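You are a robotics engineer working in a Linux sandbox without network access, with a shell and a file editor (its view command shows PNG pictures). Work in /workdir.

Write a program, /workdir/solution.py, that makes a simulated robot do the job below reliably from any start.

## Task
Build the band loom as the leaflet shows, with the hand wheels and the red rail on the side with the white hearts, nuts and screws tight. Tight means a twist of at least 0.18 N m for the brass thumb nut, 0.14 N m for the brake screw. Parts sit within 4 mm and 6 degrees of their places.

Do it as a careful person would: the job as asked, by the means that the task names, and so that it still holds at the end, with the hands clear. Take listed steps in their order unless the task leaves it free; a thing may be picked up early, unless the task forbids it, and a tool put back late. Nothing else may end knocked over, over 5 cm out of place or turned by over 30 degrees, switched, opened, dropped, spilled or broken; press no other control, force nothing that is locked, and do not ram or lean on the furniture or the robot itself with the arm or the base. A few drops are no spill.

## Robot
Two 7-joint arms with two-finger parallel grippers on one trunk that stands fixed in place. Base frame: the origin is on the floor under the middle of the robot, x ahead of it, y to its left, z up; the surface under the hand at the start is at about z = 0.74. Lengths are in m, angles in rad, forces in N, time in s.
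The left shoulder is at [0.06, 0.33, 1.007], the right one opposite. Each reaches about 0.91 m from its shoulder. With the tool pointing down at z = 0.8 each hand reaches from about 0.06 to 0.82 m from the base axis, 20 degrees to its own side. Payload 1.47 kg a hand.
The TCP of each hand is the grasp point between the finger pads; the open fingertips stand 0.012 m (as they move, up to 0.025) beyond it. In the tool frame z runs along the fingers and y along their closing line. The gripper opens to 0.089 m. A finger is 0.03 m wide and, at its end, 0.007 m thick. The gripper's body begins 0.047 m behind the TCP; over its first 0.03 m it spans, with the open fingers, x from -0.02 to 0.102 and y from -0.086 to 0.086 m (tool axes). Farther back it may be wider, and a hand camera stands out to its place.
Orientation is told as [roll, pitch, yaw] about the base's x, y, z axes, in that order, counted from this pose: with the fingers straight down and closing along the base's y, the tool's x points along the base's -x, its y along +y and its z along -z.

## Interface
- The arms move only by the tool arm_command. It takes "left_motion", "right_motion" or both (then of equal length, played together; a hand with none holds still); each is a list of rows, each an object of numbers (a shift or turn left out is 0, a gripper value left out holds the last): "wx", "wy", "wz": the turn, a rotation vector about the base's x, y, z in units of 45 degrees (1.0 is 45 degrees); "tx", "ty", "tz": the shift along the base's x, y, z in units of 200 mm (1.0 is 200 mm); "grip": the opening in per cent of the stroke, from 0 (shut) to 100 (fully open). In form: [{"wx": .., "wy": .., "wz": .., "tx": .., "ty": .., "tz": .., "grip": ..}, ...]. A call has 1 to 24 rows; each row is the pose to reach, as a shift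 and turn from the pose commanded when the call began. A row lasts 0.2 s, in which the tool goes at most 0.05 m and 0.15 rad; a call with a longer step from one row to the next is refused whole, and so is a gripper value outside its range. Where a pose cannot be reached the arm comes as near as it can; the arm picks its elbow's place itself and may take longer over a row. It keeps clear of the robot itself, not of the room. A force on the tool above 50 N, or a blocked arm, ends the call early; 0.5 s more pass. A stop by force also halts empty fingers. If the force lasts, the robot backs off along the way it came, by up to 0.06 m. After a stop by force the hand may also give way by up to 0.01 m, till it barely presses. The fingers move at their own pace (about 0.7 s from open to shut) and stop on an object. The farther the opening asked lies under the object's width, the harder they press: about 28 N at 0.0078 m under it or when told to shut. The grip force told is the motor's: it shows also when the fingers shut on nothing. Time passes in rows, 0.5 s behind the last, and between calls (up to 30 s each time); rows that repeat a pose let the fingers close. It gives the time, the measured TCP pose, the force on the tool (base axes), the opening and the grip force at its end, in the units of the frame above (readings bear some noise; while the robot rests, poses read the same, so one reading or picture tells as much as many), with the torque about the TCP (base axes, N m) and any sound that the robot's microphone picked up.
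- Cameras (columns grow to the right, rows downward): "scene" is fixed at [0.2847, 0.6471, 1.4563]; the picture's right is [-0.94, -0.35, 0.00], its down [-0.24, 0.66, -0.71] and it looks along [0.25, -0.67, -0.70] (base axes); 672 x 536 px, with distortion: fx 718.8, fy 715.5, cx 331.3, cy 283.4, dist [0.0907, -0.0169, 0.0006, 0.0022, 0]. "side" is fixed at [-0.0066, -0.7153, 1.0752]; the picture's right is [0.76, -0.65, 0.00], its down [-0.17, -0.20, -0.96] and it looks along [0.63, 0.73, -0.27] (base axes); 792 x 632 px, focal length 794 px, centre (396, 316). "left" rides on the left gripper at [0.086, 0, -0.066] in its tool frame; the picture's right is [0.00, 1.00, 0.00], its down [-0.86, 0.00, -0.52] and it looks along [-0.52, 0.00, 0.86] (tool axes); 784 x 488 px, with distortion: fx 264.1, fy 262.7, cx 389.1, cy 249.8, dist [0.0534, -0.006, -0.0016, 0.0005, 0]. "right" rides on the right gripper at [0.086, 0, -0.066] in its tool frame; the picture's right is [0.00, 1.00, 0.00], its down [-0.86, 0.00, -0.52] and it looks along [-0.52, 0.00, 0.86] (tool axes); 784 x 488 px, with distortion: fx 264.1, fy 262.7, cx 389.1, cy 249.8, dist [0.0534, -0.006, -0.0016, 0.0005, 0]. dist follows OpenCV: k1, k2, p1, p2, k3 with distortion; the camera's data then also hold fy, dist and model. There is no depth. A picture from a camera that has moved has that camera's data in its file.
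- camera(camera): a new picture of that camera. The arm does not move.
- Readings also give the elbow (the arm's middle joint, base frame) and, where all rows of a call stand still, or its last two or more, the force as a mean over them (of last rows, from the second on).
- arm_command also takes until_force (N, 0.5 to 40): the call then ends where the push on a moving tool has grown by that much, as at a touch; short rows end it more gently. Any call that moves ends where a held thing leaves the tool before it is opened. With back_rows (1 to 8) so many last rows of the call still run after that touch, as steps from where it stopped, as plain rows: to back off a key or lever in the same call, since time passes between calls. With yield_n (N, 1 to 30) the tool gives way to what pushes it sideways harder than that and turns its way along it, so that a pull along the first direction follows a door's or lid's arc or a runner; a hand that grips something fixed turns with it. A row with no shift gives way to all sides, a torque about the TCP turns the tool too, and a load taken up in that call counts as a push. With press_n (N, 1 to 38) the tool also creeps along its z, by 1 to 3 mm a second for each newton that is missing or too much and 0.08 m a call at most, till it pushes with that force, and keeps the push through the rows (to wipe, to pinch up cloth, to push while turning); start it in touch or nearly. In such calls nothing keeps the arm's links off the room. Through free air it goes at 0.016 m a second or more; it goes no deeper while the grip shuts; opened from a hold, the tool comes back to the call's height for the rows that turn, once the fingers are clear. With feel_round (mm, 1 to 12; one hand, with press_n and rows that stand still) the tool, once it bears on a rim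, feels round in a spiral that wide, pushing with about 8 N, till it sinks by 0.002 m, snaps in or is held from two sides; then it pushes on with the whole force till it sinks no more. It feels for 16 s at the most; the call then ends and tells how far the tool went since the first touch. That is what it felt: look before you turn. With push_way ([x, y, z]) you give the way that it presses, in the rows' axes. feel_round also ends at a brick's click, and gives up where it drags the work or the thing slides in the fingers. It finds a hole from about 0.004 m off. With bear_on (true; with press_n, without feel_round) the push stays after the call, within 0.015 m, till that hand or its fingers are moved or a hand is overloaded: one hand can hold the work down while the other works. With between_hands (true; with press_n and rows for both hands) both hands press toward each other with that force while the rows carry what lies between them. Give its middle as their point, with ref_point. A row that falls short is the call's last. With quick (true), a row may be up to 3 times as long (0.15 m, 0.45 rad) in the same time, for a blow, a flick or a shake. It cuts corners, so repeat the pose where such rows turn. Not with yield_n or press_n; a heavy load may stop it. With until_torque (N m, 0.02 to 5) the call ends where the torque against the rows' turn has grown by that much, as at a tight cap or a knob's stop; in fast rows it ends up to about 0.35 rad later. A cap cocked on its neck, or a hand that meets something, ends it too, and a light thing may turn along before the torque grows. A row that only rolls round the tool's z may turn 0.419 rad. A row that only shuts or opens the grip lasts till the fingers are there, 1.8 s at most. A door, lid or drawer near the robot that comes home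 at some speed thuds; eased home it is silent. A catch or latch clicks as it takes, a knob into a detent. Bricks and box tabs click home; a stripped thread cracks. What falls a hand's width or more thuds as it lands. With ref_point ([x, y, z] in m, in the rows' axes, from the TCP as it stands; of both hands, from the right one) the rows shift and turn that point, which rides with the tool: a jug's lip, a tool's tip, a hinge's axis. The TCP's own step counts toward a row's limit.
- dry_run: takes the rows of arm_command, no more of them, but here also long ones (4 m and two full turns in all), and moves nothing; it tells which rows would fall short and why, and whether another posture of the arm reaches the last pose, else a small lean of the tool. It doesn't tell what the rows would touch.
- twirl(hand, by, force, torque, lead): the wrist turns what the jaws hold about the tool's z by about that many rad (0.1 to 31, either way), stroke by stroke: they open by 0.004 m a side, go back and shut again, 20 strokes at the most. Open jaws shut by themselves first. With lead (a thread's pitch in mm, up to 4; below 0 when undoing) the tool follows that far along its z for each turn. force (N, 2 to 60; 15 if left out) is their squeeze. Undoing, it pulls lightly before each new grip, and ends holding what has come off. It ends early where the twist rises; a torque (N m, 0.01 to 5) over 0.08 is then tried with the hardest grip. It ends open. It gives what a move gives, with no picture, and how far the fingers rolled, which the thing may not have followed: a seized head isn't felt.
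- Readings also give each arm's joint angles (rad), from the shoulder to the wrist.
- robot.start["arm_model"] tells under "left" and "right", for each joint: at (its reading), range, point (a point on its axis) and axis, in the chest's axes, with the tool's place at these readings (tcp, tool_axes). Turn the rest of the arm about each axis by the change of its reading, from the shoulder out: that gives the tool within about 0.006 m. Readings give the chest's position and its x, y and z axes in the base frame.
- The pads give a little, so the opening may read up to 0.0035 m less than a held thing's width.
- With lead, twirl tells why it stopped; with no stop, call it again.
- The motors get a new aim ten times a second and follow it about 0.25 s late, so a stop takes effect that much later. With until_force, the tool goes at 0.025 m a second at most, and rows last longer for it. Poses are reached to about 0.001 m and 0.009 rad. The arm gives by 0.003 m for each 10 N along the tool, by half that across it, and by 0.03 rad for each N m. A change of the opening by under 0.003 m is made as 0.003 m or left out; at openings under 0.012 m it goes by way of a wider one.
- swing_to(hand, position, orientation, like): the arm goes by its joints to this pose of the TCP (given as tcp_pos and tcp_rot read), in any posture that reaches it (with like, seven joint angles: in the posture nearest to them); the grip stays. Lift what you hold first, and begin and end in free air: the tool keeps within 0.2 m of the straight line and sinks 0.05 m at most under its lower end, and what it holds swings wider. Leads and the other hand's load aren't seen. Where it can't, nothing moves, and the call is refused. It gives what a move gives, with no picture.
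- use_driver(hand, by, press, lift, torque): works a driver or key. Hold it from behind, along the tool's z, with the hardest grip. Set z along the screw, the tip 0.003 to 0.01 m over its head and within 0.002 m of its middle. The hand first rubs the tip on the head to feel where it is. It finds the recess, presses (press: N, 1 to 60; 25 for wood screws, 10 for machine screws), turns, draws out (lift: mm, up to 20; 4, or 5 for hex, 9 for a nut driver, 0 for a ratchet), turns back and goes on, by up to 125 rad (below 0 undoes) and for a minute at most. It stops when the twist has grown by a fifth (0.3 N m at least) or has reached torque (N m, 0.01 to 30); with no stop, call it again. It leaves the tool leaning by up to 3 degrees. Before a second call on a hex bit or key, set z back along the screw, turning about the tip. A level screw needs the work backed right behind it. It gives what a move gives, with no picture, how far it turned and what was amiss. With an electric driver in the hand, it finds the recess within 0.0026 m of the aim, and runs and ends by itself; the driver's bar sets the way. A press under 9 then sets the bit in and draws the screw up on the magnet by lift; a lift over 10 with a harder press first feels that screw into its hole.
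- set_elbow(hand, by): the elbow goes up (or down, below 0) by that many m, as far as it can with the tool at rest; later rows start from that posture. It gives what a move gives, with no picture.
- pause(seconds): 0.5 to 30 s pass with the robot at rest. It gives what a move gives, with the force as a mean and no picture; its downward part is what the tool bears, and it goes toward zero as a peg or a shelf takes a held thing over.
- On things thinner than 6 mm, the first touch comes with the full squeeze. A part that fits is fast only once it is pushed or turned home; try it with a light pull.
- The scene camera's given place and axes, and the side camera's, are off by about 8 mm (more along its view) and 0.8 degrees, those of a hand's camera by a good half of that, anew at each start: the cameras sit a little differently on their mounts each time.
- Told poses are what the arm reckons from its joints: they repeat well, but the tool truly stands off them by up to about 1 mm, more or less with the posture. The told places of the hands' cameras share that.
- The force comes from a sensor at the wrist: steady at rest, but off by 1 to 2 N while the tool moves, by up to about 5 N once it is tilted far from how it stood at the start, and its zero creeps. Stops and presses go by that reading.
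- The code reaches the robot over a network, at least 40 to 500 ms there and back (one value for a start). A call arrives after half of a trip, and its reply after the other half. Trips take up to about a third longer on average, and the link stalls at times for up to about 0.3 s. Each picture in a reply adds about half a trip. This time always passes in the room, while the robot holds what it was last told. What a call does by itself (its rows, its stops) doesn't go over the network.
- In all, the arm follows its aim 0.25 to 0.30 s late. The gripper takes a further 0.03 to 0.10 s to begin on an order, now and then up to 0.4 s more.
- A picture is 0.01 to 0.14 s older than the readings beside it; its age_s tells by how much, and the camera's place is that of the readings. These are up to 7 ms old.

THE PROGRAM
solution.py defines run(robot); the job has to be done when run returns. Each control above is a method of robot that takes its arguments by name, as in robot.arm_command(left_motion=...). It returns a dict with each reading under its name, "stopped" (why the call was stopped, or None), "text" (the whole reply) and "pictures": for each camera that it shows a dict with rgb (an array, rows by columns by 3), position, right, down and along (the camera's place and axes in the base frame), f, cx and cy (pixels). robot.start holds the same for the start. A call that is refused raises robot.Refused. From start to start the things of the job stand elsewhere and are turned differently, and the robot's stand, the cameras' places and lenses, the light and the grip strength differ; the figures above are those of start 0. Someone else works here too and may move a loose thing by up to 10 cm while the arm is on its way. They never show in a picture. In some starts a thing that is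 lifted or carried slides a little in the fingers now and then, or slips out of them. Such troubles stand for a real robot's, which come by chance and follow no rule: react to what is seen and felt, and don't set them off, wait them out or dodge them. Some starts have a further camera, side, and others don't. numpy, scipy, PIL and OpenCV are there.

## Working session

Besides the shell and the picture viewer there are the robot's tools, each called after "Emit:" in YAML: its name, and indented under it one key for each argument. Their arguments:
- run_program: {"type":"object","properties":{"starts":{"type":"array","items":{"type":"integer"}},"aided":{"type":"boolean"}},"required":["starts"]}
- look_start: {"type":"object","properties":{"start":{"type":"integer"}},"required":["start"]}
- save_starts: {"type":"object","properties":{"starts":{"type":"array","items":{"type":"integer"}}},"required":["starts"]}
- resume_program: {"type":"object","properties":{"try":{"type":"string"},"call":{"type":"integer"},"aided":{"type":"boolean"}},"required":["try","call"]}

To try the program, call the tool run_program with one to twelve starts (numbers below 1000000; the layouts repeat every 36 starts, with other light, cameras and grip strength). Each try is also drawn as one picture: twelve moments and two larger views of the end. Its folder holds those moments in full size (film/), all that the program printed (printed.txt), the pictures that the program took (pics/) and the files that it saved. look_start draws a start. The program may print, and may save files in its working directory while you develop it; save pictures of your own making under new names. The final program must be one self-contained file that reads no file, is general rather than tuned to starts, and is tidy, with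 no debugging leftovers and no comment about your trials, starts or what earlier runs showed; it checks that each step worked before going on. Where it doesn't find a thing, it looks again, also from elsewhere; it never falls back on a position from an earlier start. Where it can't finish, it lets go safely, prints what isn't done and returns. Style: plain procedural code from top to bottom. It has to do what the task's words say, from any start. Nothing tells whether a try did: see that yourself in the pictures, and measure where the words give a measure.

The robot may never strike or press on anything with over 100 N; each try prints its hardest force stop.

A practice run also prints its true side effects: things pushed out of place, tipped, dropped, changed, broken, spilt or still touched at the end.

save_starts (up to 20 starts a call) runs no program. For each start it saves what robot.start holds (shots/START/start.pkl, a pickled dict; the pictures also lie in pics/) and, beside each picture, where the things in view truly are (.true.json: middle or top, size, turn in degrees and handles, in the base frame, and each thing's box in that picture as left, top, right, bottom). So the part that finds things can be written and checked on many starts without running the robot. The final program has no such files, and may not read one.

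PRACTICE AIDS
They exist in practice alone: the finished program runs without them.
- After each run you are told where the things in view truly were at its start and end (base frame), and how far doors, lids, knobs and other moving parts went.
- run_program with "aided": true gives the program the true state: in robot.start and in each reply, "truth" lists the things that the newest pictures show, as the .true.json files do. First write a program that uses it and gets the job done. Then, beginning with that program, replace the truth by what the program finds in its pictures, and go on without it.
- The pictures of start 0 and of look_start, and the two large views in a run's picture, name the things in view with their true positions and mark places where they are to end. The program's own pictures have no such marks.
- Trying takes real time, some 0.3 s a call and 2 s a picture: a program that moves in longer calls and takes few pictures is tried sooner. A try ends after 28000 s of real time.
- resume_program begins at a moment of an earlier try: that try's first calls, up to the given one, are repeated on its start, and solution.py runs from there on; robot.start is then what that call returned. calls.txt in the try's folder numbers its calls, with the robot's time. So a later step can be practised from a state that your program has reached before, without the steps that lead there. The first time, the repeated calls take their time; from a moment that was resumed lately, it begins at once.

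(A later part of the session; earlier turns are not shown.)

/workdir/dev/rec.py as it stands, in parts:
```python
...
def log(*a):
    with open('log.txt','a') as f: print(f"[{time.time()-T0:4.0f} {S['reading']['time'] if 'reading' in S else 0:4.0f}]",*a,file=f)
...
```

Emit:
run_program:
  starts: [149,158,167,174,159,173,177,170,152,146,164]
  aided: true

```text
start 149: the program ran to its end; ended at 629 s after 265 calls; force stops 0; side effects: none; picture: runs/020_start149/film.png
truly, at the start (base frame, m): notched post middle [0.857, 0.454, 0.774], turned -164.0 degrees; notched post middle [0.72, 0.444, 0.782], turned 81.0 degrees; notched post middle [0.802, 0.331, 0.782], turned 38.0 degrees; notched post middle [0.776, 0.377, 0.782], turned -147.0 degrees; grooved post middle [0.709, 0.526, 0.782], turned -2.0 degrees; wooden washer middle [0.529, 0.392, 0.752], turned 151.0 degrees; grooved post middle [0.703, 0.382, 0.782], turned 127.0 degrees; wooden washer middle [0.631, 0.47, 0.752], turned -40.0 degrees; warp beam middle [0.662, -0.095, 0.77], turned -90.0 degrees; cloth beam middle [0.662, -0.165, 0.77], turned -90.0 degrees; brake rail middle [0.515, 0.185, 0.757], turned 85.0 degrees; plain rail middle [0.809, -0.148, 0.757], turned -81.0 degrees; rigid heddle middle [0.71, -0.255, 0.796], turned -90.0 degrees; brass thumb nut middle [0.452, 0.181, 0.75], turned -21.0 degrees; brass thumb nut middle [0.517, 0.494, 0.755], turned 29.0 degrees; brake screw middle [0.565, -0.223, 0.761], turned -176.0 degrees
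truly, at the end (base frame, m): notched post middle [0.592, 0.24, 0.79], turned 90.0 degrees; notched post middle [0.592, 0.02, 0.79], turned -90.0 degrees; notched post middle [0.728, 0.02, 0.79], turned 90.0 degrees; notched post middle [0.728, 0.239, 0.79], turned 90.0 degrees; grooved post middle [0.719, 0.13, 0.79], turned -90.0 degrees; wooden washer middle [0.529, 0.392, 0.752], turned 151.0 degrees; grooved post middle [0.601, 0.13, 0.79], turned 90.0 degrees; wooden washer middle [0.631, 0.47, 0.752], turned -40.0 degrees; warp beam middle [0.652, 0.24, 0.81], turned -90.0 degrees; cloth beam middle [0.652, 0.02, 0.81], turned -90.0 degrees; brake rail middle [0.498, 0.18, 0.757], turned 86.0 degrees; plain rail middle [0.809, -0.148, 0.757], turned -81.0 degrees; rigid heddle middle [0.71, -0.255, 0.796], turned -90.0 degrees; brass thumb nut middle [0.452, 0.181, 0.75], turned -23.0 degrees; brass thumb nut middle [0.517, 0.494, 0.755], turned 29.0 degrees; brake screw middle [0.565, -0.221, 0.761], turned 107.0 degrees
Giving up: no way to grip the red rail was found
Not done: red rail, blue rail, washer, washer, nut, nut, screw, screw, heddle

start 158: the program ran to its end; ended at 1823 s after 516 calls; force stops 0; side effects: none; picture: runs/020_start158/film.png
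truly, at the start (base frame, m): notched post middle [0.751, 0.177, 0.782], turned 80.0 degrees; notched post middle [0.597, 0.268, 0.782], turned 72.0 degrees; notched post middle [0.863, 0.239, 0.774], turned 14.0 degrees; notched post middle [0.741, 0.371, 0.782], turned 166.0 degrees; grooved post middle [0.666, 0.376, 0.782], turned -119.0 degrees; wooden washer middle [0.441, 0.237, 0.752], turned 5.0 degrees; grooved post middle [0.761, 0.31, 0.782], turned 135.0 degrees; wooden washer middle [0.619, 0.314, 0.752], turned 177.0 degrees; warp beam middle [0.612, -0.245, 0.77], turned -90.0 degrees; cloth beam middle [0.612, -0.315, 0.77], turned -90.0 degrees; brake rail middle [0.465, -0.02, 0.757], turned -90.0 degrees; plain rail middle [0.742, -0.02, 0.757], turned -90.0 degrees; rigid heddle middle [0.66, -0.405, 0.796], turned -90.0 degrees; brass thumb nut middle [0.4, 0.322, 0.749], turned 136.0 degrees; brass thumb nut middle [0.538, 0.203, 0.755], turned -67.0 degrees; brake screw middle [0.468, -0.314, 0.761], turned -1.0 degrees
truly, at the end (base frame, m): notched post middle [0.678, -0.131, 0.79], turned 90.0 degrees; notched post middle [0.542, -0.131, 0.79], turned 90.0 degrees; notched post middle [0.542, 0.089, 0.79], turned -90.0 degrees; notched post middle [0.678, 0.089, 0.79], turned 90.0 degrees; grooved post middle [0.669, -0.021, 0.79], turned -90.0 degrees; wooden washer middle [0.678, -0.02, 0.84], turned 35.0 degrees; grooved post middle [0.551, -0.021, 0.79], turned 90.0 degrees; wooden washer middle [0.542, -0.022, 0.84], turned 90.0 degrees; warp beam middle [0.602, 0.089, 0.81], turned -90.0 degrees; cloth beam middle [0.603, -0.13, 0.81], turned -90.0 degrees; brake rail middle [0.542, -0.021, 0.827], turned -90.0 degrees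; plain rail middle [0.679, -0.02, 0.827], turned 90.0 degrees; rigid heddle middle [0.609, -0.021, 0.817], turned -90.0 degrees; brass thumb nut middle [0.542, -0.021, 0.851], turned 147.0 degrees; brass thumb nut middle [0.678, -0.021, 0.851], turned -86.0 degrees; brake screw middle [0.541, 0.089, 0.832], turned 92.0 degrees
The loom is built.

start 167: the program ran to its end; ended at 1349 s after 618 calls; force stops 0; side effects: none; picture: runs/020_start167/film.png
truly, at the start (base frame, m): notched post middle [0.813, 0.304, 0.774], turned 49.0 degrees; notched post middle [0.665, 0.347, 0.782], turned 64.0 degrees; notched post middle [0.697, 0.227, 0.782], turned -57.0 degrees; notched post middle [0.634, 0.23, 0.782], turned -165.0 degrees; grooved post middle [0.598, 0.415, 0.782], turned -77.0 degrees; wooden washer middle [0.527, 0.395, 0.752], turned -61.0 degrees; grooved post middle [0.736, 0.37, 0.782], turned 47.0 degrees; wooden washer middle [0.638, 0.298, 0.752], turned 69.0 degrees; warp beam middle [0.612, -0.195, 0.77], turned -90.0 degrees; cloth beam middle [0.612, -0.265, 0.77], turned -90.0 degrees; brake rail middle [0.465, 0.03, 0.757], turned -90.0 degrees; plain rail middle [0.742, 0.03, 0.757], turned -90.0 degrees; rigid heddle middle [0.66, -0.355, 0.796], turned -90.0 degrees; brass thumb nut middle [0.587, 0.271, 0.755], turned -69.0 degrees; brass thumb nut middle [0.533, 0.257, 0.755], turned 18.0 degrees; brake screw middle [0.729, -0.322, 0.761], turned 13.0 degrees
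truly, at the end (base frame, m): notched post middle [0.543, 0.139, 0.79], turned 90.0 degrees; notched post middle [0.679, -0.081, 0.79], turned 90.0 degrees; notched post middle [0.679, 0.139, 0.79], turned -90.0 degrees; notched post middle [0.542, -0.081, 0.79], turned 90.0 degrees; grooved post middle [0.669, 0.029, 0.79], turned -90.0 degrees; wooden washer middle [0.542, 0.029, 0.84], turned -164.0 degrees; grooved post middle [0.552, 0.029, 0.79], turned 90.0 degrees; wooden washer middle [0.679, 0.03, 0.84], turned -20.0 degrees; warp beam middle [0.603, 0.14, 0.81], turned -90.0 degrees; cloth beam middle [0.603, -0.08, 0.81], turned -90.0 degrees; brake rail middle [0.543, 0.03, 0.827], turned -90.0 degrees; plain rail middle [0.679, 0.029, 0.827], turned -90.0 degrees; rigid heddle middle [0.66, -0.355, 0.796], turned -90.0 degrees; brass thumb nut middle [0.587, 0.271, 0.755], turned -69.0 degrees; brass thumb nut middle [0.678, 0.029, 0.857], turned 4.0 degrees; brake screw middle [0.729, -0.32, 0.761], turned 96.0 degrees
Giving up: no way to grip the washer was found
Not done: washer, nut, nut, screw, screw, heddle

start 174: the program ran to its end; ended at 1567 s after 481 calls; force stops 0; side effects: none; picture: runs/020_start174/film.png
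truly, at the start (base frame, m): notched post middle [0.656, 0.403, 0.749], turned -79.0 degrees; notched post middle [0.42, 0.43, 0.782], turned -100.0 degrees; notched post middle [0.592, 0.125, 0.782], turned -57.0 degrees; notched post middle [0.686, 0.313, 0.749], turned -76.0 degrees; grooved post middle [0.498, 0.431, 0.782], turned 144.0 degrees; wooden washer middle [0.455, 0.274, 0.752], turned 96.0 degrees; grooved post middle [0.608, 0.21, 0.782], turned 57.0 degrees; wooden washer middle [0.41, 0.37, 0.752], turned -90.0 degrees; warp beam middle [0.462, -0.145, 0.77], turned -90.0 degrees; cloth beam middle [0.462, -0.215, 0.77], turned -90.0 degrees; brake rail middle [0.315, 0.08, 0.757], turned -90.0 degrees; plain rail middle [0.62, -0.126, 0.754], turned -84.0 degrees; rigid heddle middle [0.51, -0.305, 0.796], turned -90.0 degrees; brass thumb nut middle [0.357, 0.433, 0.755], turned 53.0 degrees; brass thumb nut middle [0.261, 0.251, 0.755], turned 121.0 degrees; brake screw middle [0.347, -0.214, 0.761], turned 62.0 degrees
truly, at the end (base frame, m): notched post middle [0.529, 0.191, 0.79], turned -90.0 degrees; notched post middle [0.528, -0.029, 0.79], turned -90.0 degrees; notched post middle [0.392, -0.028, 0.79], turned -90.0 degrees; notched post middle [0.393, 0.192, 0.79], turned 90.0 degrees; grooved post middle [0.519, 0.082, 0.79], turned -90.0 degrees; wooden washer middle [0.393, 0.081, 0.84], turned -69.0 degrees; grooved post middle [0.402, 0.081, 0.79], turned 90.0 degrees; wooden washer middle [0.529, 0.081, 0.84], turned 180.0 degrees; warp beam middle [0.453, 0.191, 0.81], turned -90.0 degrees; cloth beam middle [0.453, -0.028, 0.81], turned -90.0 degrees; brake rail middle [0.392, 0.082, 0.827], turned -90.0 degrees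; plain rail middle [0.528, 0.082, 0.827], turned -90.0 degrees; rigid heddle middle [0.461, 0.082, 0.817], turned -90.0 degrees; brass thumb nut middle [0.528, 0.081, 0.851], turned -8.0 degrees; brass thumb nut middle [0.392, 0.082, 0.851], turned 124.0 degrees; brake screw middle [0.392, -0.028, 0.832], turned -141.0 degrees
The loom is built.

start 159: the program ran to its end; ended at 765 s after 312 calls; force stops 0; side effects: none; picture: runs/020_start159/film.png
truly, at the start (base frame, m): notched post middle [0.741, 0.143, 0.774], turned 44.0 degrees; notched post middle [0.624, 0.391, 0.782], turned -37.0 degrees; notched post middle [0.679, 0.263, 0.782], turned 30.0 degrees; notched post middle [0.783, 0.373, 0.774], turned -127.0 degrees; grooved post middle [0.546, 0.457, 0.782], turned 140.0 degrees; wooden washer middle [0.424, 0.468, 0.752], turned -116.0 degrees; grooved post middle [0.765, 0.414, 0.758], turned -95.0 degrees; wooden washer middle [0.559, 0.346, 0.752], turned 87.0 degrees; warp beam middle [0.562, -0.145, 0.77], turned -90.0 degrees; cloth beam middle [0.562, -0.215, 0.77], turned -90.0 degrees; brake rail middle [0.415, 0.08, 0.757], turned -90.0 degrees; plain rail middle [0.692, 0.08, 0.757], turned -90.0 degrees; rigid heddle middle [0.61, -0.305, 0.796], turned -90.0 degrees; brass thumb nut middle [0.408, 0.361, 0.755], turned 170.0 degrees; brass thumb nut middle [0.351, 0.303, 0.75], turned -6.0 degrees; brake screw middle [0.685, -0.335, 0.761], turned 177.0 degrees
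truly, at the end (base frame, m): notched post middle [0.628, 0.19, 0.79], turned 90.0 degrees; notched post middle [0.627, -0.03, 0.79], turned -90.0 degrees; notched post middle [0.491, -0.029, 0.79], turned -90.0 degrees; notched post middle [0.492, 0.19, 0.79], turned -90.0 degrees; grooved post middle [0.619, 0.08, 0.79], turned -90.0 degrees; wooden washer middle [0.424, 0.468, 0.752], turned -116.0 degrees; grooved post middle [0.5, 0.081, 0.79], turned 89.0 degrees; wooden washer middle [0.559, 0.346, 0.752], turned 87.0 degrees; warp beam middle [0.599, -0.093, 0.768], turned -91.0 degrees; cloth beam middle [0.562, -0.215, 0.77], turned -90.0 degrees; brake rail middle [0.415, 0.08, 0.757], turned -90.0 degrees; plain rail middle [0.692, 0.08, 0.757], turned -90.0 degrees; rigid heddle middle [0.61, -0.305, 0.796], turned -90.0 degrees; brass thumb nut middle [0.408, 0.361, 0.755], turned 170.0 degrees; brass thumb nut middle [0.351, 0.303, 0.75], turned -7.0 degrees; brake screw middle [0.685, -0.333, 0.761], turned 106.0 degrees
Giving up: no way to grip the warp beam was found
Not done: warp beam, cloth beam, red rail, blue rail, washer, washer, nut, nut, screw, screw, heddle

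start 173: the program ran to its end; ended at 2003 s after 677 calls; force stops 0; side effects: none; picture: runs/020_start173/film.png
truly, at the start (base frame, m): notched post middle [0.711, 0.206, 0.782], turned -111.0 degrees; notched post middle [0.518, 0.362, 0.782], turned -109.0 degrees; notched post middle [0.692, 0.142, 0.782], turned -111.0 degrees; notched post middle [0.653, 0.307, 0.782], turned 22.0 degrees; grooved post middle [0.591, 0.245, 0.782], turned 137.0 degrees; wooden washer middle [0.396, 0.173, 0.752], turned -101.0 degrees; grooved post middle [0.765, 0.268, 0.758], turned -81.0 degrees; wooden washer middle [0.618, 0.376, 0.752], turned -24.0 degrees; warp beam middle [0.562, -0.245, 0.77], turned -90.0 degrees; cloth beam middle [0.562, -0.315, 0.77], turned -90.0 degrees; brake rail middle [0.415, -0.02, 0.757], turned -90.0 degrees; plain rail middle [0.692, -0.02, 0.757], turned -90.0 degrees; rigid heddle middle [0.61, -0.405, 0.796], turned -90.0 degrees; brass thumb nut middle [0.533, 0.189, 0.755], turned -4.0 degrees; brass thumb nut middle [0.411, 0.371, 0.755], turned 54.0 degrees; brake screw middle [0.518, -0.432, 0.761], turned 174.0 degrees
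truly, at the end (base frame, m): notched post middle [0.627, -0.131, 0.79], turned -90.0 degrees; notched post middle [0.628, 0.089, 0.79], turned -90.0 degrees; notched post middle [0.491, -0.13, 0.79], turned -90.0 degrees; notched post middle [0.492, 0.09, 0.79], turned 90.0 degrees; grooved post middle [0.619, -0.021, 0.79], turned -90.0 degrees; wooden washer middle [0.492, -0.02, 0.84], turned -177.0 degrees; grooved post middle [0.501, -0.02, 0.79], turned 90.0 degrees; wooden washer middle [0.628, -0.021, 0.84], turned -116.0 degrees; warp beam middle [0.552, 0.089, 0.81], turned -90.0 degrees; cloth beam middle [0.552, -0.13, 0.81], turned -90.0 degrees; brake rail middle [0.492, -0.02, 0.827], turned -91.0 degrees; plain rail middle [0.628, -0.02, 0.827], turned -90.0 degrees; rigid heddle middle [0.559, -0.021, 0.817], turned -90.0 degrees; brass thumb nut middle [0.492, -0.02, 0.851], turned -102.0 degrees; brass thumb nut middle [0.628, -0.021, 0.851], turned 13.0 degrees; brake screw middle [0.491, -0.13, 0.832], turned -119.0 degrees
The loom is built.

start 177: the program ran to its end; ended at 5855 s after 2600 calls; force stops 0; side effects: none; picture: runs/020_start177/film.png
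truly, at the start (base frame, m): notched post middle [0.581, 0.248, 0.782], turned 166.0 degrees; notched post middle [0.583, 0.3, 0.782], turned 88.0 degrees; notched post middle [0.708, 0.148, 0.774], turned -76.0 degrees; notched post middle [0.658, 0.265, 0.782], turned 29.0 degrees; grooved post middle [0.494, 0.407, 0.782], turned 53.0 degrees; wooden washer middle [0.306, 0.138, 0.75], turned 89.0 degrees; grooved post middle [0.712, 0.352, 0.758], turned -86.0 degrees; wooden washer middle [0.509, 0.304, 0.752], turned 138.0 degrees; warp beam middle [0.512, -0.195, 0.77], turned -90.0 degrees; cloth beam middle [0.512, -0.265, 0.77], turned -90.0 degrees; brake rail middle [0.385, 0.088, 0.757], turned 87.0 degrees; plain rail middle [0.642, 0.03, 0.757], turned -90.0 degrees; rigid heddle middle [0.56, -0.355, 0.796], turned -90.0 degrees; brass thumb nut middle [0.351, 0.272, 0.755], turned 65.0 degrees; brass thumb nut middle [0.357, 0.387, 0.755], turned -23.0 degrees; brake screw middle [0.577, -0.319, 0.761], turned 27.0 degrees
truly, at the end (base frame, m): notched post middle [0.671, -0.152, 0.79], turned 75.0 degrees; notched post middle [0.539, -0.117, 0.79], turned 75.0 degrees; notched post middle [0.727, 0.06, 0.79], turned -105.0 degrees; notched post middle [0.595, 0.095, 0.79], turned 75.0 degrees; grooved post middle [0.69, -0.044, 0.79], turned -105.0 degrees; wooden washer middle [0.567, -0.012, 0.84], turned -179.0 degrees; grooved post middle [0.576, -0.014, 0.79], turned 75.0 degrees; wooden washer middle [0.698, -0.047, 0.84], turned 38.0 degrees; warp beam middle [0.655, 0.078, 0.81], turned -105.0 degrees; cloth beam middle [0.599, -0.134, 0.81], turned -105.0 degrees; brake rail middle [0.567, -0.011, 0.827], turned 75.0 degrees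; plain rail middle [0.699, -0.046, 0.827], turned -105.0 degrees; rigid heddle middle [0.633, -0.029, 0.817], turned -105.0 degrees; brass thumb nut middle [0.567, -0.011, 0.851], turned 22.0 degrees; brass thumb nut middle [0.699, -0.046, 0.851], turned -91.0 degrees; brake screw middle [0.538, -0.117, 0.832], turned -146.0 degrees
Giving up: the washer was not found
Not done: washer, nut, screw

start 170: the program ran to its end; ended at 1727 s after 548 calls; force stops 0; side effects: none; picture: runs/020_start170/film.png
truly, at the start (base frame, m): notched post middle [0.676, 0.312, 0.782], turned 108.0 degrees; notched post middle [0.613, 0.369, 0.782], turned -60.0 degrees; notched post middle [0.834, 0.202, 0.749], turned -86.0 degrees; notched post middle [0.8, 0.071, 0.774], turned -78.0 degrees; grooved post middle [0.566, 0.449, 0.782], turned -173.0 degrees; wooden washer middle [0.404, 0.259, 0.749], turned 163.0 degrees; grooved post middle [0.756, 0.423, 0.782], turned 51.0 degrees; wooden washer middle [0.56, 0.37, 0.752], turned -90.0 degrees; warp beam middle [0.612, -0.145, 0.77], turned -90.0 degrees; cloth beam middle [0.612, -0.215, 0.77], turned -90.0 degrees; brake rail middle [0.465, 0.08, 0.757], turned -90.0 degrees; plain rail middle [0.742, 0.08, 0.757], turned -90.0 degrees; rigid heddle middle [0.66, -0.305, 0.796], turned -90.0 degrees; brass thumb nut middle [0.425, 0.444, 0.755], turned -116.0 degrees; brass thumb nut middle [0.423, 0.128, 0.755], turned -19.0 degrees; brake screw middle [0.435, -0.307, 0.761], turned 54.0 degrees
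truly, at the end (base frame, m): notched post middle [0.677, -0.03, 0.79], turned 90.0 degrees; notched post middle [0.542, -0.029, 0.79], turned -90.0 degrees; notched post middle [0.542, 0.19, 0.79], turned -90.0 degrees; notched post middle [0.678, 0.19, 0.79], turned -90.0 degrees; grooved post middle [0.669, 0.08, 0.79], turned -91.0 degrees; wooden washer middle [0.542, 0.081, 0.84], turned 72.0 degrees; grooved post middle [0.551, 0.08, 0.79], turned 90.0 degrees; wooden washer middle [0.678, 0.08, 0.84], turned 180.0 degrees; warp beam middle [0.602, 0.19, 0.81], turned -90.0 degrees; cloth beam middle [0.603, -0.029, 0.81], turned -90.0 degrees; brake rail middle [0.542, 0.081, 0.827], turned -90.0 degrees; plain rail middle [0.678, 0.08, 0.827], turned -90.0 degrees; rigid heddle middle [0.61, 0.08, 0.817], turned -90.0 degrees; brass thumb nut middle [0.678, 0.08, 0.851], turned -155.0 degrees; brass thumb nut middle [0.542, 0.081, 0.851], turned -41.0 degrees; brake screw middle [0.542, 0.191, 0.832], turned 145.0 degrees
The loom is built.

start 152: the program ran to its end; ended at 1820 s after 530 calls; force stops 0; side effects: none; picture: runs/020_start152/film.png
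truly, at the start (base frame, m): notched post middle [0.664, 0.342, 0.782], turned -135.0 degrees; notched post middle [0.625, 0.286, 0.782], turned -40.0 degrees; notched post middle [0.761, -0.022, 0.756], turned -8.0 degrees; notched post middle [0.701, 0.255, 0.782], turned -178.0 degrees; grooved post middle [0.612, 0.361, 0.782], turned -94.0 degrees; wooden washer middle [0.495, 0.416, 0.748], turned 140.0 degrees; grooved post middle [0.707, 0.141, 0.782], turned 107.0 degrees; wooden washer middle [0.506, 0.324, 0.752], turned -19.0 degrees; warp beam middle [0.563, -0.245, 0.77], turned -90.0 degrees; cloth beam middle [0.563, -0.315, 0.77], turned -90.0 degrees; brake rail middle [0.415, -0.02, 0.757], turned -90.0 degrees; plain rail middle [0.692, -0.02, 0.757], turned -90.0 degrees; rigid heddle middle [0.61, -0.405, 0.796], turned -90.0 degrees; brass thumb nut middle [0.611, 0.416, 0.748], turned 77.0 degrees; brass thumb nut middle [0.354, 0.31, 0.752], turned -163.0 degrees; brake screw middle [0.414, -0.343, 0.761], turned -2.0 degrees
truly, at the end (base frame, m): notched post middle [0.627, 0.089, 0.79], turned -90.0 degrees; notched post middle [0.491, -0.131, 0.79], turned -90.0 degrees; notched post middle [0.491, 0.089, 0.79], turned -90.0 degrees; notched post middle [0.627, -0.131, 0.79], turned 90.0 degrees; grooved post middle [0.618, -0.021, 0.79], turned -90.0 degrees; wooden washer middle [0.491, -0.021, 0.84], turned -43.0 degrees; grooved post middle [0.5, -0.021, 0.79], turned 90.0 degrees; wooden washer middle [0.627, -0.022, 0.84], turned -109.0 degrees; warp beam middle [0.552, 0.089, 0.81], turned -90.0 degrees; cloth beam middle [0.55, -0.131, 0.81], turned -90.0 degrees; brake rail middle [0.491, -0.021, 0.827], turned -90.0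 degrees; plain rail middle [0.627, -0.021, 0.827], turned -90.0 degrees; rigid heddle middle [0.559, -0.021, 0.817], turned -90.0 degrees; brass thumb nut middle [0.627, -0.022, 0.851], turned 28.0 degrees; brass thumb nut middle [0.491, -0.021, 0.851], turned -50.0 degrees; brake screw middle [0.492, 0.089, 0.832], turned -113.0 degrees
The loom is built.

start 146: the program ran to its end; ended at 1649 s after 479 calls; force stops 0; side effects: none; picture: runs/020_start146/film.png
truly, at the start (base frame, m): notched post middle [0.537, 0.296, 0.782], turned -9.0 degrees; notched post middle [0.46, 0.39, 0.782], turned 130.0 degrees; notched post middle [0.607, 0.148, 0.756], turned -149.0 degrees; notched post middle [0.632, 0.36, 0.749], turned -115.0 degrees; grooved post middle [0.389, 0.379, 0.782], turned -27.0 degrees; wooden washer middle [0.285, 0.392, 0.752], turned -161.0 degrees; grooved post middle [0.689, 0.37, 0.774], turned -161.0 degrees; wooden washer middle [0.378, 0.444, 0.752], turned -143.0 degrees; warp beam middle [0.412, -0.145, 0.77], turned -90.0 degrees; cloth beam middle [0.412, -0.215, 0.77], turned -90.0 degrees; brake rail middle [0.265, 0.08, 0.757], turned -90.0 degrees; plain rail middle [0.542, 0.08, 0.757], turned -90.0 degrees; rigid heddle middle [0.46, -0.305, 0.796], turned -90.0 degrees; brass thumb nut middle [0.212, 0.224, 0.755], turned -57.0 degrees; brass thumb nut middle [0.314, 0.445, 0.755], turned 19.0 degrees; brake screw middle [0.391, -0.271, 0.761], turned -105.0 degrees
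truly, at the end (base frame, m): notched post middle [0.478, -0.028, 0.79], turned -90.0 degrees; notched post middle [0.343, -0.029, 0.79], turned 90.0 degrees; notched post middle [0.478, 0.192, 0.79], turned 90.0 degrees; notched post middle [0.342, 0.192, 0.79], turned 90.0 degrees; grooved post middle [0.469, 0.082, 0.79], turned -90.0 degrees; wooden washer middle [0.343, 0.082, 0.84], turned 133.0 degrees; grooved post middle [0.351, 0.081, 0.79], turned 90.0 degrees; wooden washer middle [0.478, 0.081, 0.84], turned 112.0 degrees; warp beam middle [0.402, 0.192, 0.81], turned -90.0 degrees; cloth beam middle [0.402, -0.029, 0.81], turned -90.0 degrees; brake rail middle [0.343, 0.082, 0.827], turned -90.0 degrees; plain rail middle [0.478, 0.082, 0.827], turned -90.0 degrees; rigid heddle middle [0.411, 0.081, 0.817], turned -90.0 degrees; brass thumb nut middle [0.342, 0.081, 0.851], turned -54.0 degrees; brass thumb nut middle [0.478, 0.082, 0.851], turned -50.0 degrees; brake screw middle [0.344, -0.028, 0.832], turned -60.0 degrees
The loom is built.

start 164: the program ran to its end; ended at 1545 s after 456 calls; force stops 0; side effects: none; picture: runs/020_start164/film.png
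truly, at the start (base frame, m): notched post middle [0.758, 0.415, 0.749], turned 94.0 degrees; notched post middle [0.59, 0.42, 0.782], turned -97.0 degrees; notched post middle [0.634, 0.38, 0.782], turned 109.0 degrees; notched post middle [0.651, 0.444, 0.782], turned -34.0 degrees; grooved post middle [0.547, 0.484, 0.782], turned 25.0 degrees; wooden washer middle [0.367, 0.147, 0.752], turned -16.0 degrees; grooved post middle [0.783, 0.507, 0.774], turned -167.0 degrees; wooden washer middle [0.611, 0.516, 0.752], turned -77.0 degrees; warp beam middle [0.562, -0.095, 0.77], turned -90.0 degrees; cloth beam middle [0.562, -0.165, 0.77], turned -90.0 degrees; brake rail middle [0.415, 0.13, 0.757], turned -90.0 degrees; plain rail middle [0.707, 0.101, 0.757], turned -92.0 degrees; rigid heddle middle [0.61, -0.255, 0.796], turned -90.0 degrees; brass thumb nut middle [0.475, 0.495, 0.755], turned -92.0 degrees; brass thumb nut middle [0.401, 0.394, 0.755], turned 129.0 degrees; brake screw middle [0.414, -0.149, 0.761], turned 96.0 degrees
truly, at the end (base frame, m): notched post middle [0.493, 0.241, 0.79], turned 90.0 degrees; notched post middle [0.492, 0.021, 0.79], turned -90.0 degrees; notched post middle [0.628, 0.02, 0.79], turned 90.0 degrees; notched post middle [0.629, 0.24, 0.79], turned -90.0 degrees; grooved post middle [0.619, 0.13, 0.79], turned -90.0 degrees; wooden washer middle [0.492, 0.131, 0.84], turned 17.0 degrees; grooved post middle [0.501, 0.131, 0.79], turned 90.0 degrees; wooden washer middle [0.628, 0.13, 0.84], turned 177.0 degrees; warp beam middle [0.552, 0.241, 0.81], turned -90.0 degrees; cloth beam middle [0.552, 0.021, 0.81], turned -90.0 degrees; brake rail middle [0.491, 0.132, 0.827], turned -90.0 degrees; plain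 rail middle [0.628, 0.13, 0.827], turned -90.0 degrees; rigid heddle middle [0.56, 0.13, 0.817], turned -90.0 degrees; brass thumb nut middle [0.492, 0.131, 0.851], turned -146.0 degrees; brass thumb nut middle [0.628, 0.13, 0.851], turned 86.0 degrees; brake screw middle [0.491, 0.242, 0.832], turned 71.0 degrees
The loom is built.
```

```bash
cd /workdir; cat > dev/tr.sh <<'E'
#!/bin/bash
grep "TROUBLE\|found again\|Traceback\|REFUSED" /workdir/runs/$1/log.txt | cut -c7-150
E
chmod +x dev/tr.sh; for s in 149 158 167 174 159 173 170 152 146 164; do echo == $s; dev/tr.sh 020_start$s | head -24; done; echo == 177; dev/tr.sh 020_start177 | head -70
```

```text
== 149
 475] TROUBLE the red rail slipped out of the fingers
 497] found again red rail [498.9, 179.5, 757.7] yaw -94.4 tilt 180.0 0.74 False loose
 497] TROUBLE no way to grip the red rail was found
 512] found again red rail [498.7, 179.3, 757.2] yaw -94.4 tilt 180.0 0.72 True loose
 512] TROUBLE no way to grip the red rail was found
 527] found again red rail [498.8, 179.3, 757.2] yaw -94.5 tilt 180.0 0.73 True loose
 527] TROUBLE no way to grip the red rail was found
 542] found again red rail [498.6, 179.5, 757.2] yaw -94.5 tilt 180.0 0.72 True loose
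 542] TROUBLE no way to grip the red rail was found
 558] found again red rail [498.9, 179.3, 756.8] yaw -94.5 tilt 180.0 0.65 True loose
 558] TROUBLE no way to grip the red rail was found
 572] found again red rail [498.5, 179.4, 757.3] yaw -94.5 tilt 180.0 0.69 True loose
 572] TROUBLE no way to grip the red rail was found
 586] found again red rail [498.8, 179.4, 757.0] yaw -94.5 tilt 180.0 0.73 True loose
 586] TROUBLE no way to grip the red rail was found
 601] found again red rail [498.7, 179.5, 757.1] yaw -94.5 tilt 180.0 0.73 True loose
 601] TROUBLE no way to grip the red rail was found
 618] found again red rail [498.7, 179.5, 757.0] yaw -94.5 tilt 180.0 0.66 True loose
 618] TROUBLE no way to grip the red rail was found
== 158
1112] TROUBLE the screw does not show where it was
1138] found again screw [469.6, -312.9, 760.9] yaw -47.5 tilt 90.0 0.6 True loose
1381] TROUBLE the screw slipped out of the fingers
1392] found again screw [456.8, -379.7, 761.0] yaw -15.9 tilt 90.0 0.62 False loose
1775] TROUBLE the heddle needs a second look
1798] found again heddle [609.1, -21.0, 816.7] yaw 90.1 tilt 0.0 0.63 True seated
== 167
 312] TROUBLE the grooved post slipped out of the fingers
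 324] found again grooved post [700.6, 414.5, 766.2] yaw 49.3 tilt 90.0 0.74 False loose
 340] TROUBLE the grooved post slipped out of the fingers
 349] found again grooved post [701.3, 416.9, 766.2] yaw 53.9 tilt 90.0 0.78 False loose
 365] TROUBLE the grooved post slipped out of the fingers
 375] found again grooved post [703.4, 416.9, 766.0] yaw 57.0 tilt 90.0 0.8 False loose
 390] TROUBLE the grooved post slipped out of the fingers
 403] found again grooved post [684.2, 351.2, 766.0] yaw 49.3 tilt 90.0 0.82 False loose
 626] TROUBLE the blue rail needs a second look
 642] found again blue rail [442.2, 106.7, 756.3] yaw 89.5 tilt 0.0 0.8 True loose
 788] TROUBLE the nut does not show on its thread
 802] TROUBLE the washer does not show where it was
 961] found again washer [893.9, -282.0, 751.9] yaw -94.1 tilt 68.8 0.5 False loose
 980] found again nut [677.8, 30.1, 856.8] yaw 86.1 tilt 0.0 0.61 True seated
 980] TROUBLE no way to grip the washer was found
1071] found again washer [852.3, -177.8, 752.3] yaw 177.1 tilt 90.0 0.42 False loose
1071] TROUBLE no way to grip the washer was found
1084] found again washer [855.3, -162.1, 754.2] yaw -3.6 tilt 92.6 0.49 False loose
1084] TROUBLE no way to grip the washer was found
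1140] found again washer [862.7, -274.0, 753.6] yaw 66.7 tilt 101.3 0.68 False loose
1140] TROUBLE no way to grip the washer was found
1215] found again washer [853.6, -105.4, 753.7] yaw 173.4 tilt 96.2 0.43 False loose
1215] TROUBLE no way to grip the washer was found
1240] found again washer [848.6, -223.5, 752.5] yaw 179.3 tilt 90.0 0.49 False loose
== 174
1291] TROUBLE the screw needs a second look
1301] found again screw [321.7, -193.5, 757.2] yaw -35.1 tilt 61.5 0.56 True loose
== 159
 302] TROUBLE the notched post needs a second look
 344] found again notched post [490.6, -29.1, 789.6] yaw 89.8 tilt 0.0 0.68 True seated
 469] TROUBLE the grooved post does not show where it was
 485] found again grooved post [802.6, 491.2, 758.7] yaw -99.3 tilt 90.0 0.75 False loose
 613] TROUBLE the warp beam slipped out of the fingers
 646] found again warp beam [607.0, -93.8, 768.0] yaw 146.8 tilt 90.0 0.59 False loose
 646] TROUBLE no way to grip the warp beam was found
 661] found again warp beam [607.1, -93.5, 768.1] yaw 90.5 tilt 90.0 0.63 True loose
 661] TROUBLE no way to grip the warp beam was found
 678] found again warp beam [606.9, -93.5, 768.0] yaw 131.2 tilt 90.0 0.65 True loose
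 678] TROUBLE no way to grip the warp beam was found
 691] found again warp beam [607.0, -93.2, 767.7] yaw 63.8 tilt 90.0 0.6 True loose
 691] TROUBLE no way to grip the warp beam was found
 705] found again warp beam [606.9, -93.3, 768.2] yaw 71.0 tilt 90.0 0.62 True loose
 705] TROUBLE no way to grip the warp beam was found
 718] found again warp beam [607.0, -93.3, 768.2] yaw 89.0 tilt 90.0 0.61 True loose
 718] TROUBLE no way to grip the warp beam was found
 732] found again warp beam [607.0, -93.4, 768.1] yaw 75.9 tilt 90.0 0.64 True loose
 732] TROUBLE no way to grip the warp beam was found
 745] found again warp beam [607.0, -93.3, 767.9] yaw 83.9 tilt 90.0 0.6 True loose
 745] TROUBLE no way to grip the warp beam was found
 758] found again warp beam [607.0, -93.4, 768.0] yaw 86.4 tilt 90.0 0.64 True loose
 758] TROUBLE no way to grip the warp beam was found
== 173
1098] TROUBLE the screw does not show where it was
1122] found again screw [517.8, -430.3, 760.9] yaw -178.7 tilt 90.0 0.59 True loose
1376] TROUBLE the screw did not go in
1410] TROUBLE the screw needs a second look
1422] found again screw [405.9, 23.9, 760.9] yaw -135.6 tilt 90.0 0.57 True loose
== 170
 174] TROUBLE the notched post slipped out of the fingers
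 186] found again notched post [624.1, 298.6, 781.7] yaw 115.9 tilt 0.0 0.71 False loose
 303] TROUBLE the screw does not show where it was
 313] found again screw [553.2, -265.3, 760.9] yaw -54.1 tilt 90.0 0.66 True loose
 866] TROUBLE the nut slipped out of the fingers
 888] found again nut [423.2, 127.2, 755.1] yaw 0.0 tilt 0.0 0.61 True loose
1121] TROUBLE the screw slipped out of the fingers
1133] found again screw [497.7, -278.1, 760.6] yaw -146.8 tilt 90.0 0.56 False loose
1165] TROUBLE the screw needs a second look
1178] found again screw [443.4, -117.3, 757.3] yaw 57.6 tilt 60.7 0.66 True loose
1392] TROUBLE the screw does not show where it was
1402] found again screw [437.0, -306.3, 761.0] yaw -92.6 tilt 90.0 0.62 True loose
1436] TROUBLE the screw needs a second look
1445] found again screw [437.5, -114.0, 760.8] yaw 134.4 tilt 90.0 0.62 False loose
== 152
 537] TROUBLE the grooved post needs a second look
 571] found again grooved post [501.2, -18.5, 790.2] yaw 89.0 tilt 0.0 0.75 True seated
== 146
 630] TROUBLE the washer slipped out of the fingers
 641] found again washer [275.5, 394.1, 751.3] yaw -0.1 tilt 0.0 0.77 False loose
1598] TROUBLE the heddle needs a second look
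1633] found again heddle [410.2, 80.9, 816.6] yaw 90.4 tilt 0.0 0.62 True seated
== 164
== 177
 454] TROUBLE the notched post needs a second look
 491] found again notched post [579.7, -58.4, 788.3] yaw 127.5 tilt 90.0 0.83 False loose
 720] TROUBLE the notched post needs a second look
 759] found again notched post [569.2, -140.4, 779.2] yaw -90.1 tilt 119.5 0.76 False loose
 991] TROUBLE the notched post did not go in
1271] TROUBLE the notched post does not show where it was
1281] found again notched post [355.4, 169.4, 763.2] yaw 52.1 tilt 90.0 0.53 False loose
1351] TROUBLE the notched post does not show where it was
1363] found again notched post [430.8, 252.4, 761.7] yaw 80.7 tilt 90.0 0.56 False loose
1478] TROUBLE the notched post has slid too far in the fingers
2420] TROUBLE the screw needs a second look
2434] found again screw [338.7, -177.7, 760.8] yaw 135.2 tilt 90.0 0.68 False loose
2663] TROUBLE the screw needs a second look
2677] found again screw [339.7, -183.6, 757.4] yaw -41.3 tilt 61.2 0.59 True loose
2936] TROUBLE the screw does not show where it was
2975] found again screw [438.5, 138.9, 833.4] yaw 163.7 tilt 0.5 0.62 True loose
2994] TROUBLE the screw could not be lifted
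2999] TROUBLE the screw slipped out of the fingers
3021] TROUBLE the nut does not show where it was
3032] TROUBLE the washer does not show where it was
3078] found again heddle [608.4, -25.1, 816.9] yaw 76.5 tilt 0.0 0.64 False seated
3197] found again washer [387.1, -402.7, 752.7] yaw 70.2 tilt 90.0 0.35 False loose
3279] found again washer [544.3, 13.4, 782.2] yaw -7.5 tilt 80.7 0.52 False loose
3319] found again nut [542.8, -8.3, 850.0] yaw 80.8 tilt 5.2 0.59 False loose
3357] found again nut [675.7, -40.8, 850.9] yaw 77.1 tilt 0.0 0.57 False loose
3367] found again screw [515.6, -115.4, 831.7] yaw 171.7 tilt 0.7 0.71 False seated
3410] found again screw [569.7, 97.8, 832.5] yaw 163.2 tilt 0.8 0.54 False loose
3410] TROUBLE no way to grip the washer was found
3526] TROUBLE the washer was not found
3682] TROUBLE the washer was not found
3805] TROUBLE the washer was not found
3979] found again washer [673.6, -41.1, 842.7] yaw 74.3 tilt 180.0 0.6 False loose
3988] TROUBLE the washer does not show where it was
4001] TROUBLE the screw does not show where it was
4021] found again heddle [608.3, -25.0, 816.8] yaw 76.5 tilt 0.0 0.66 True seated
4172] TROUBLE the washer was not found
4222] found again washer [542.9, -8.5, 838.6] yaw 72.6 tilt 180.0 0.49 False seated
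4246] found again screw [516.2, -114.1, 833.3] yaw 174.9 tilt 5.0 0.66 True seated
4262] TROUBLE the washer was not gripped as planned
4286] found again washer [674.9, -40.9, 840.5] yaw 68.8 tilt 0.0 0.51 True seated
4302] TROUBLE the nut slipped out of the fingers
4314] TROUBLE the washer does not show where it was
4493] TROUBLE the washer was not found
4687] TROUBLE the washer was not found
4866] found again washer [759.3, 51.0, 751.2] yaw 27.7 tilt 90.0 0.36 False loose
4876] found again nut [699.2, -47.9, 851.8] yaw 70.5 tilt 0.0 0.62 False seated
4876] TROUBLE no way to grip the washer was found
5088] TROUBLE the washer was not found
5152] found again washer [609.0, -35.9, 783.6] yaw 83.9 tilt 78.2 0.51 False loose
5152] TROUBLE no way to grip the washer was found
5351] found again washer [674.0, -217.9, 760.8] yaw 152.2 tilt 90.0 0.33 False loose
5351] TROUBLE no way to grip the washer was found
5524] found again washer [553.1, 6.3, 783.1] yaw -8.9 tilt 104.8 0.64 False loose
5530] TROUBLE the washer does not show where it was
5654] found again washer [364.8, -408.1, 754.3] yaw 89.9 tilt 111.9 0.4 False loose
5669] TROUBLE the washer does not show where it was
5850] TROUBLE the washer was not found
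```

View /workdir/runs/020_start177/film.png

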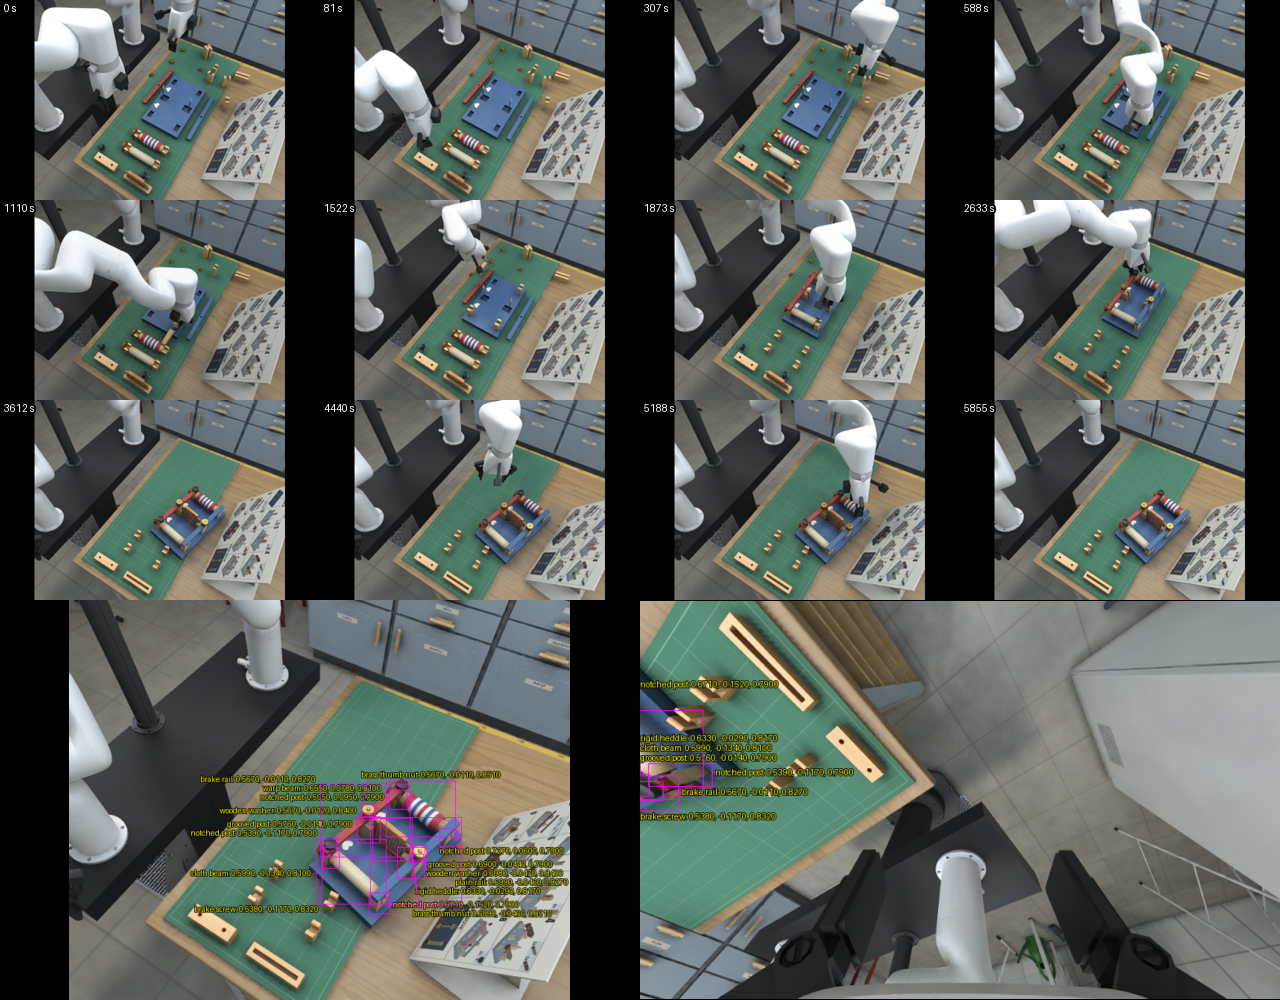

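```bash
cd /workdir; ls; wc -l src/*.py; ls runs | tail -30
```

```text
dev
pics
runs
shots
solution.py
src
start0
  158 src/a_head.py
  179 src/b_model.py
  254 src/c_arm.py
  181 src/d_see.py
  324 src/e_find.py
  140 src/f_survey.py
  168 src/g_plan.py
  397 src/h_handle.py
  100 src/i_task.py
 1901 total
014_start73
015_start0
016_start72
016_start73
016_start75
016_start77
017_start72
018_start113
018_start114
018_start117
018_start120
018_start124
018_start125
018_start126
018_start127
018_start129
018_start131
018_start138
019_start126
020_start146
020_start149
020_start152
020_start158
020_start159
020_start164
020_start167
020_start170
020_start173
020_start174
020_start177
```

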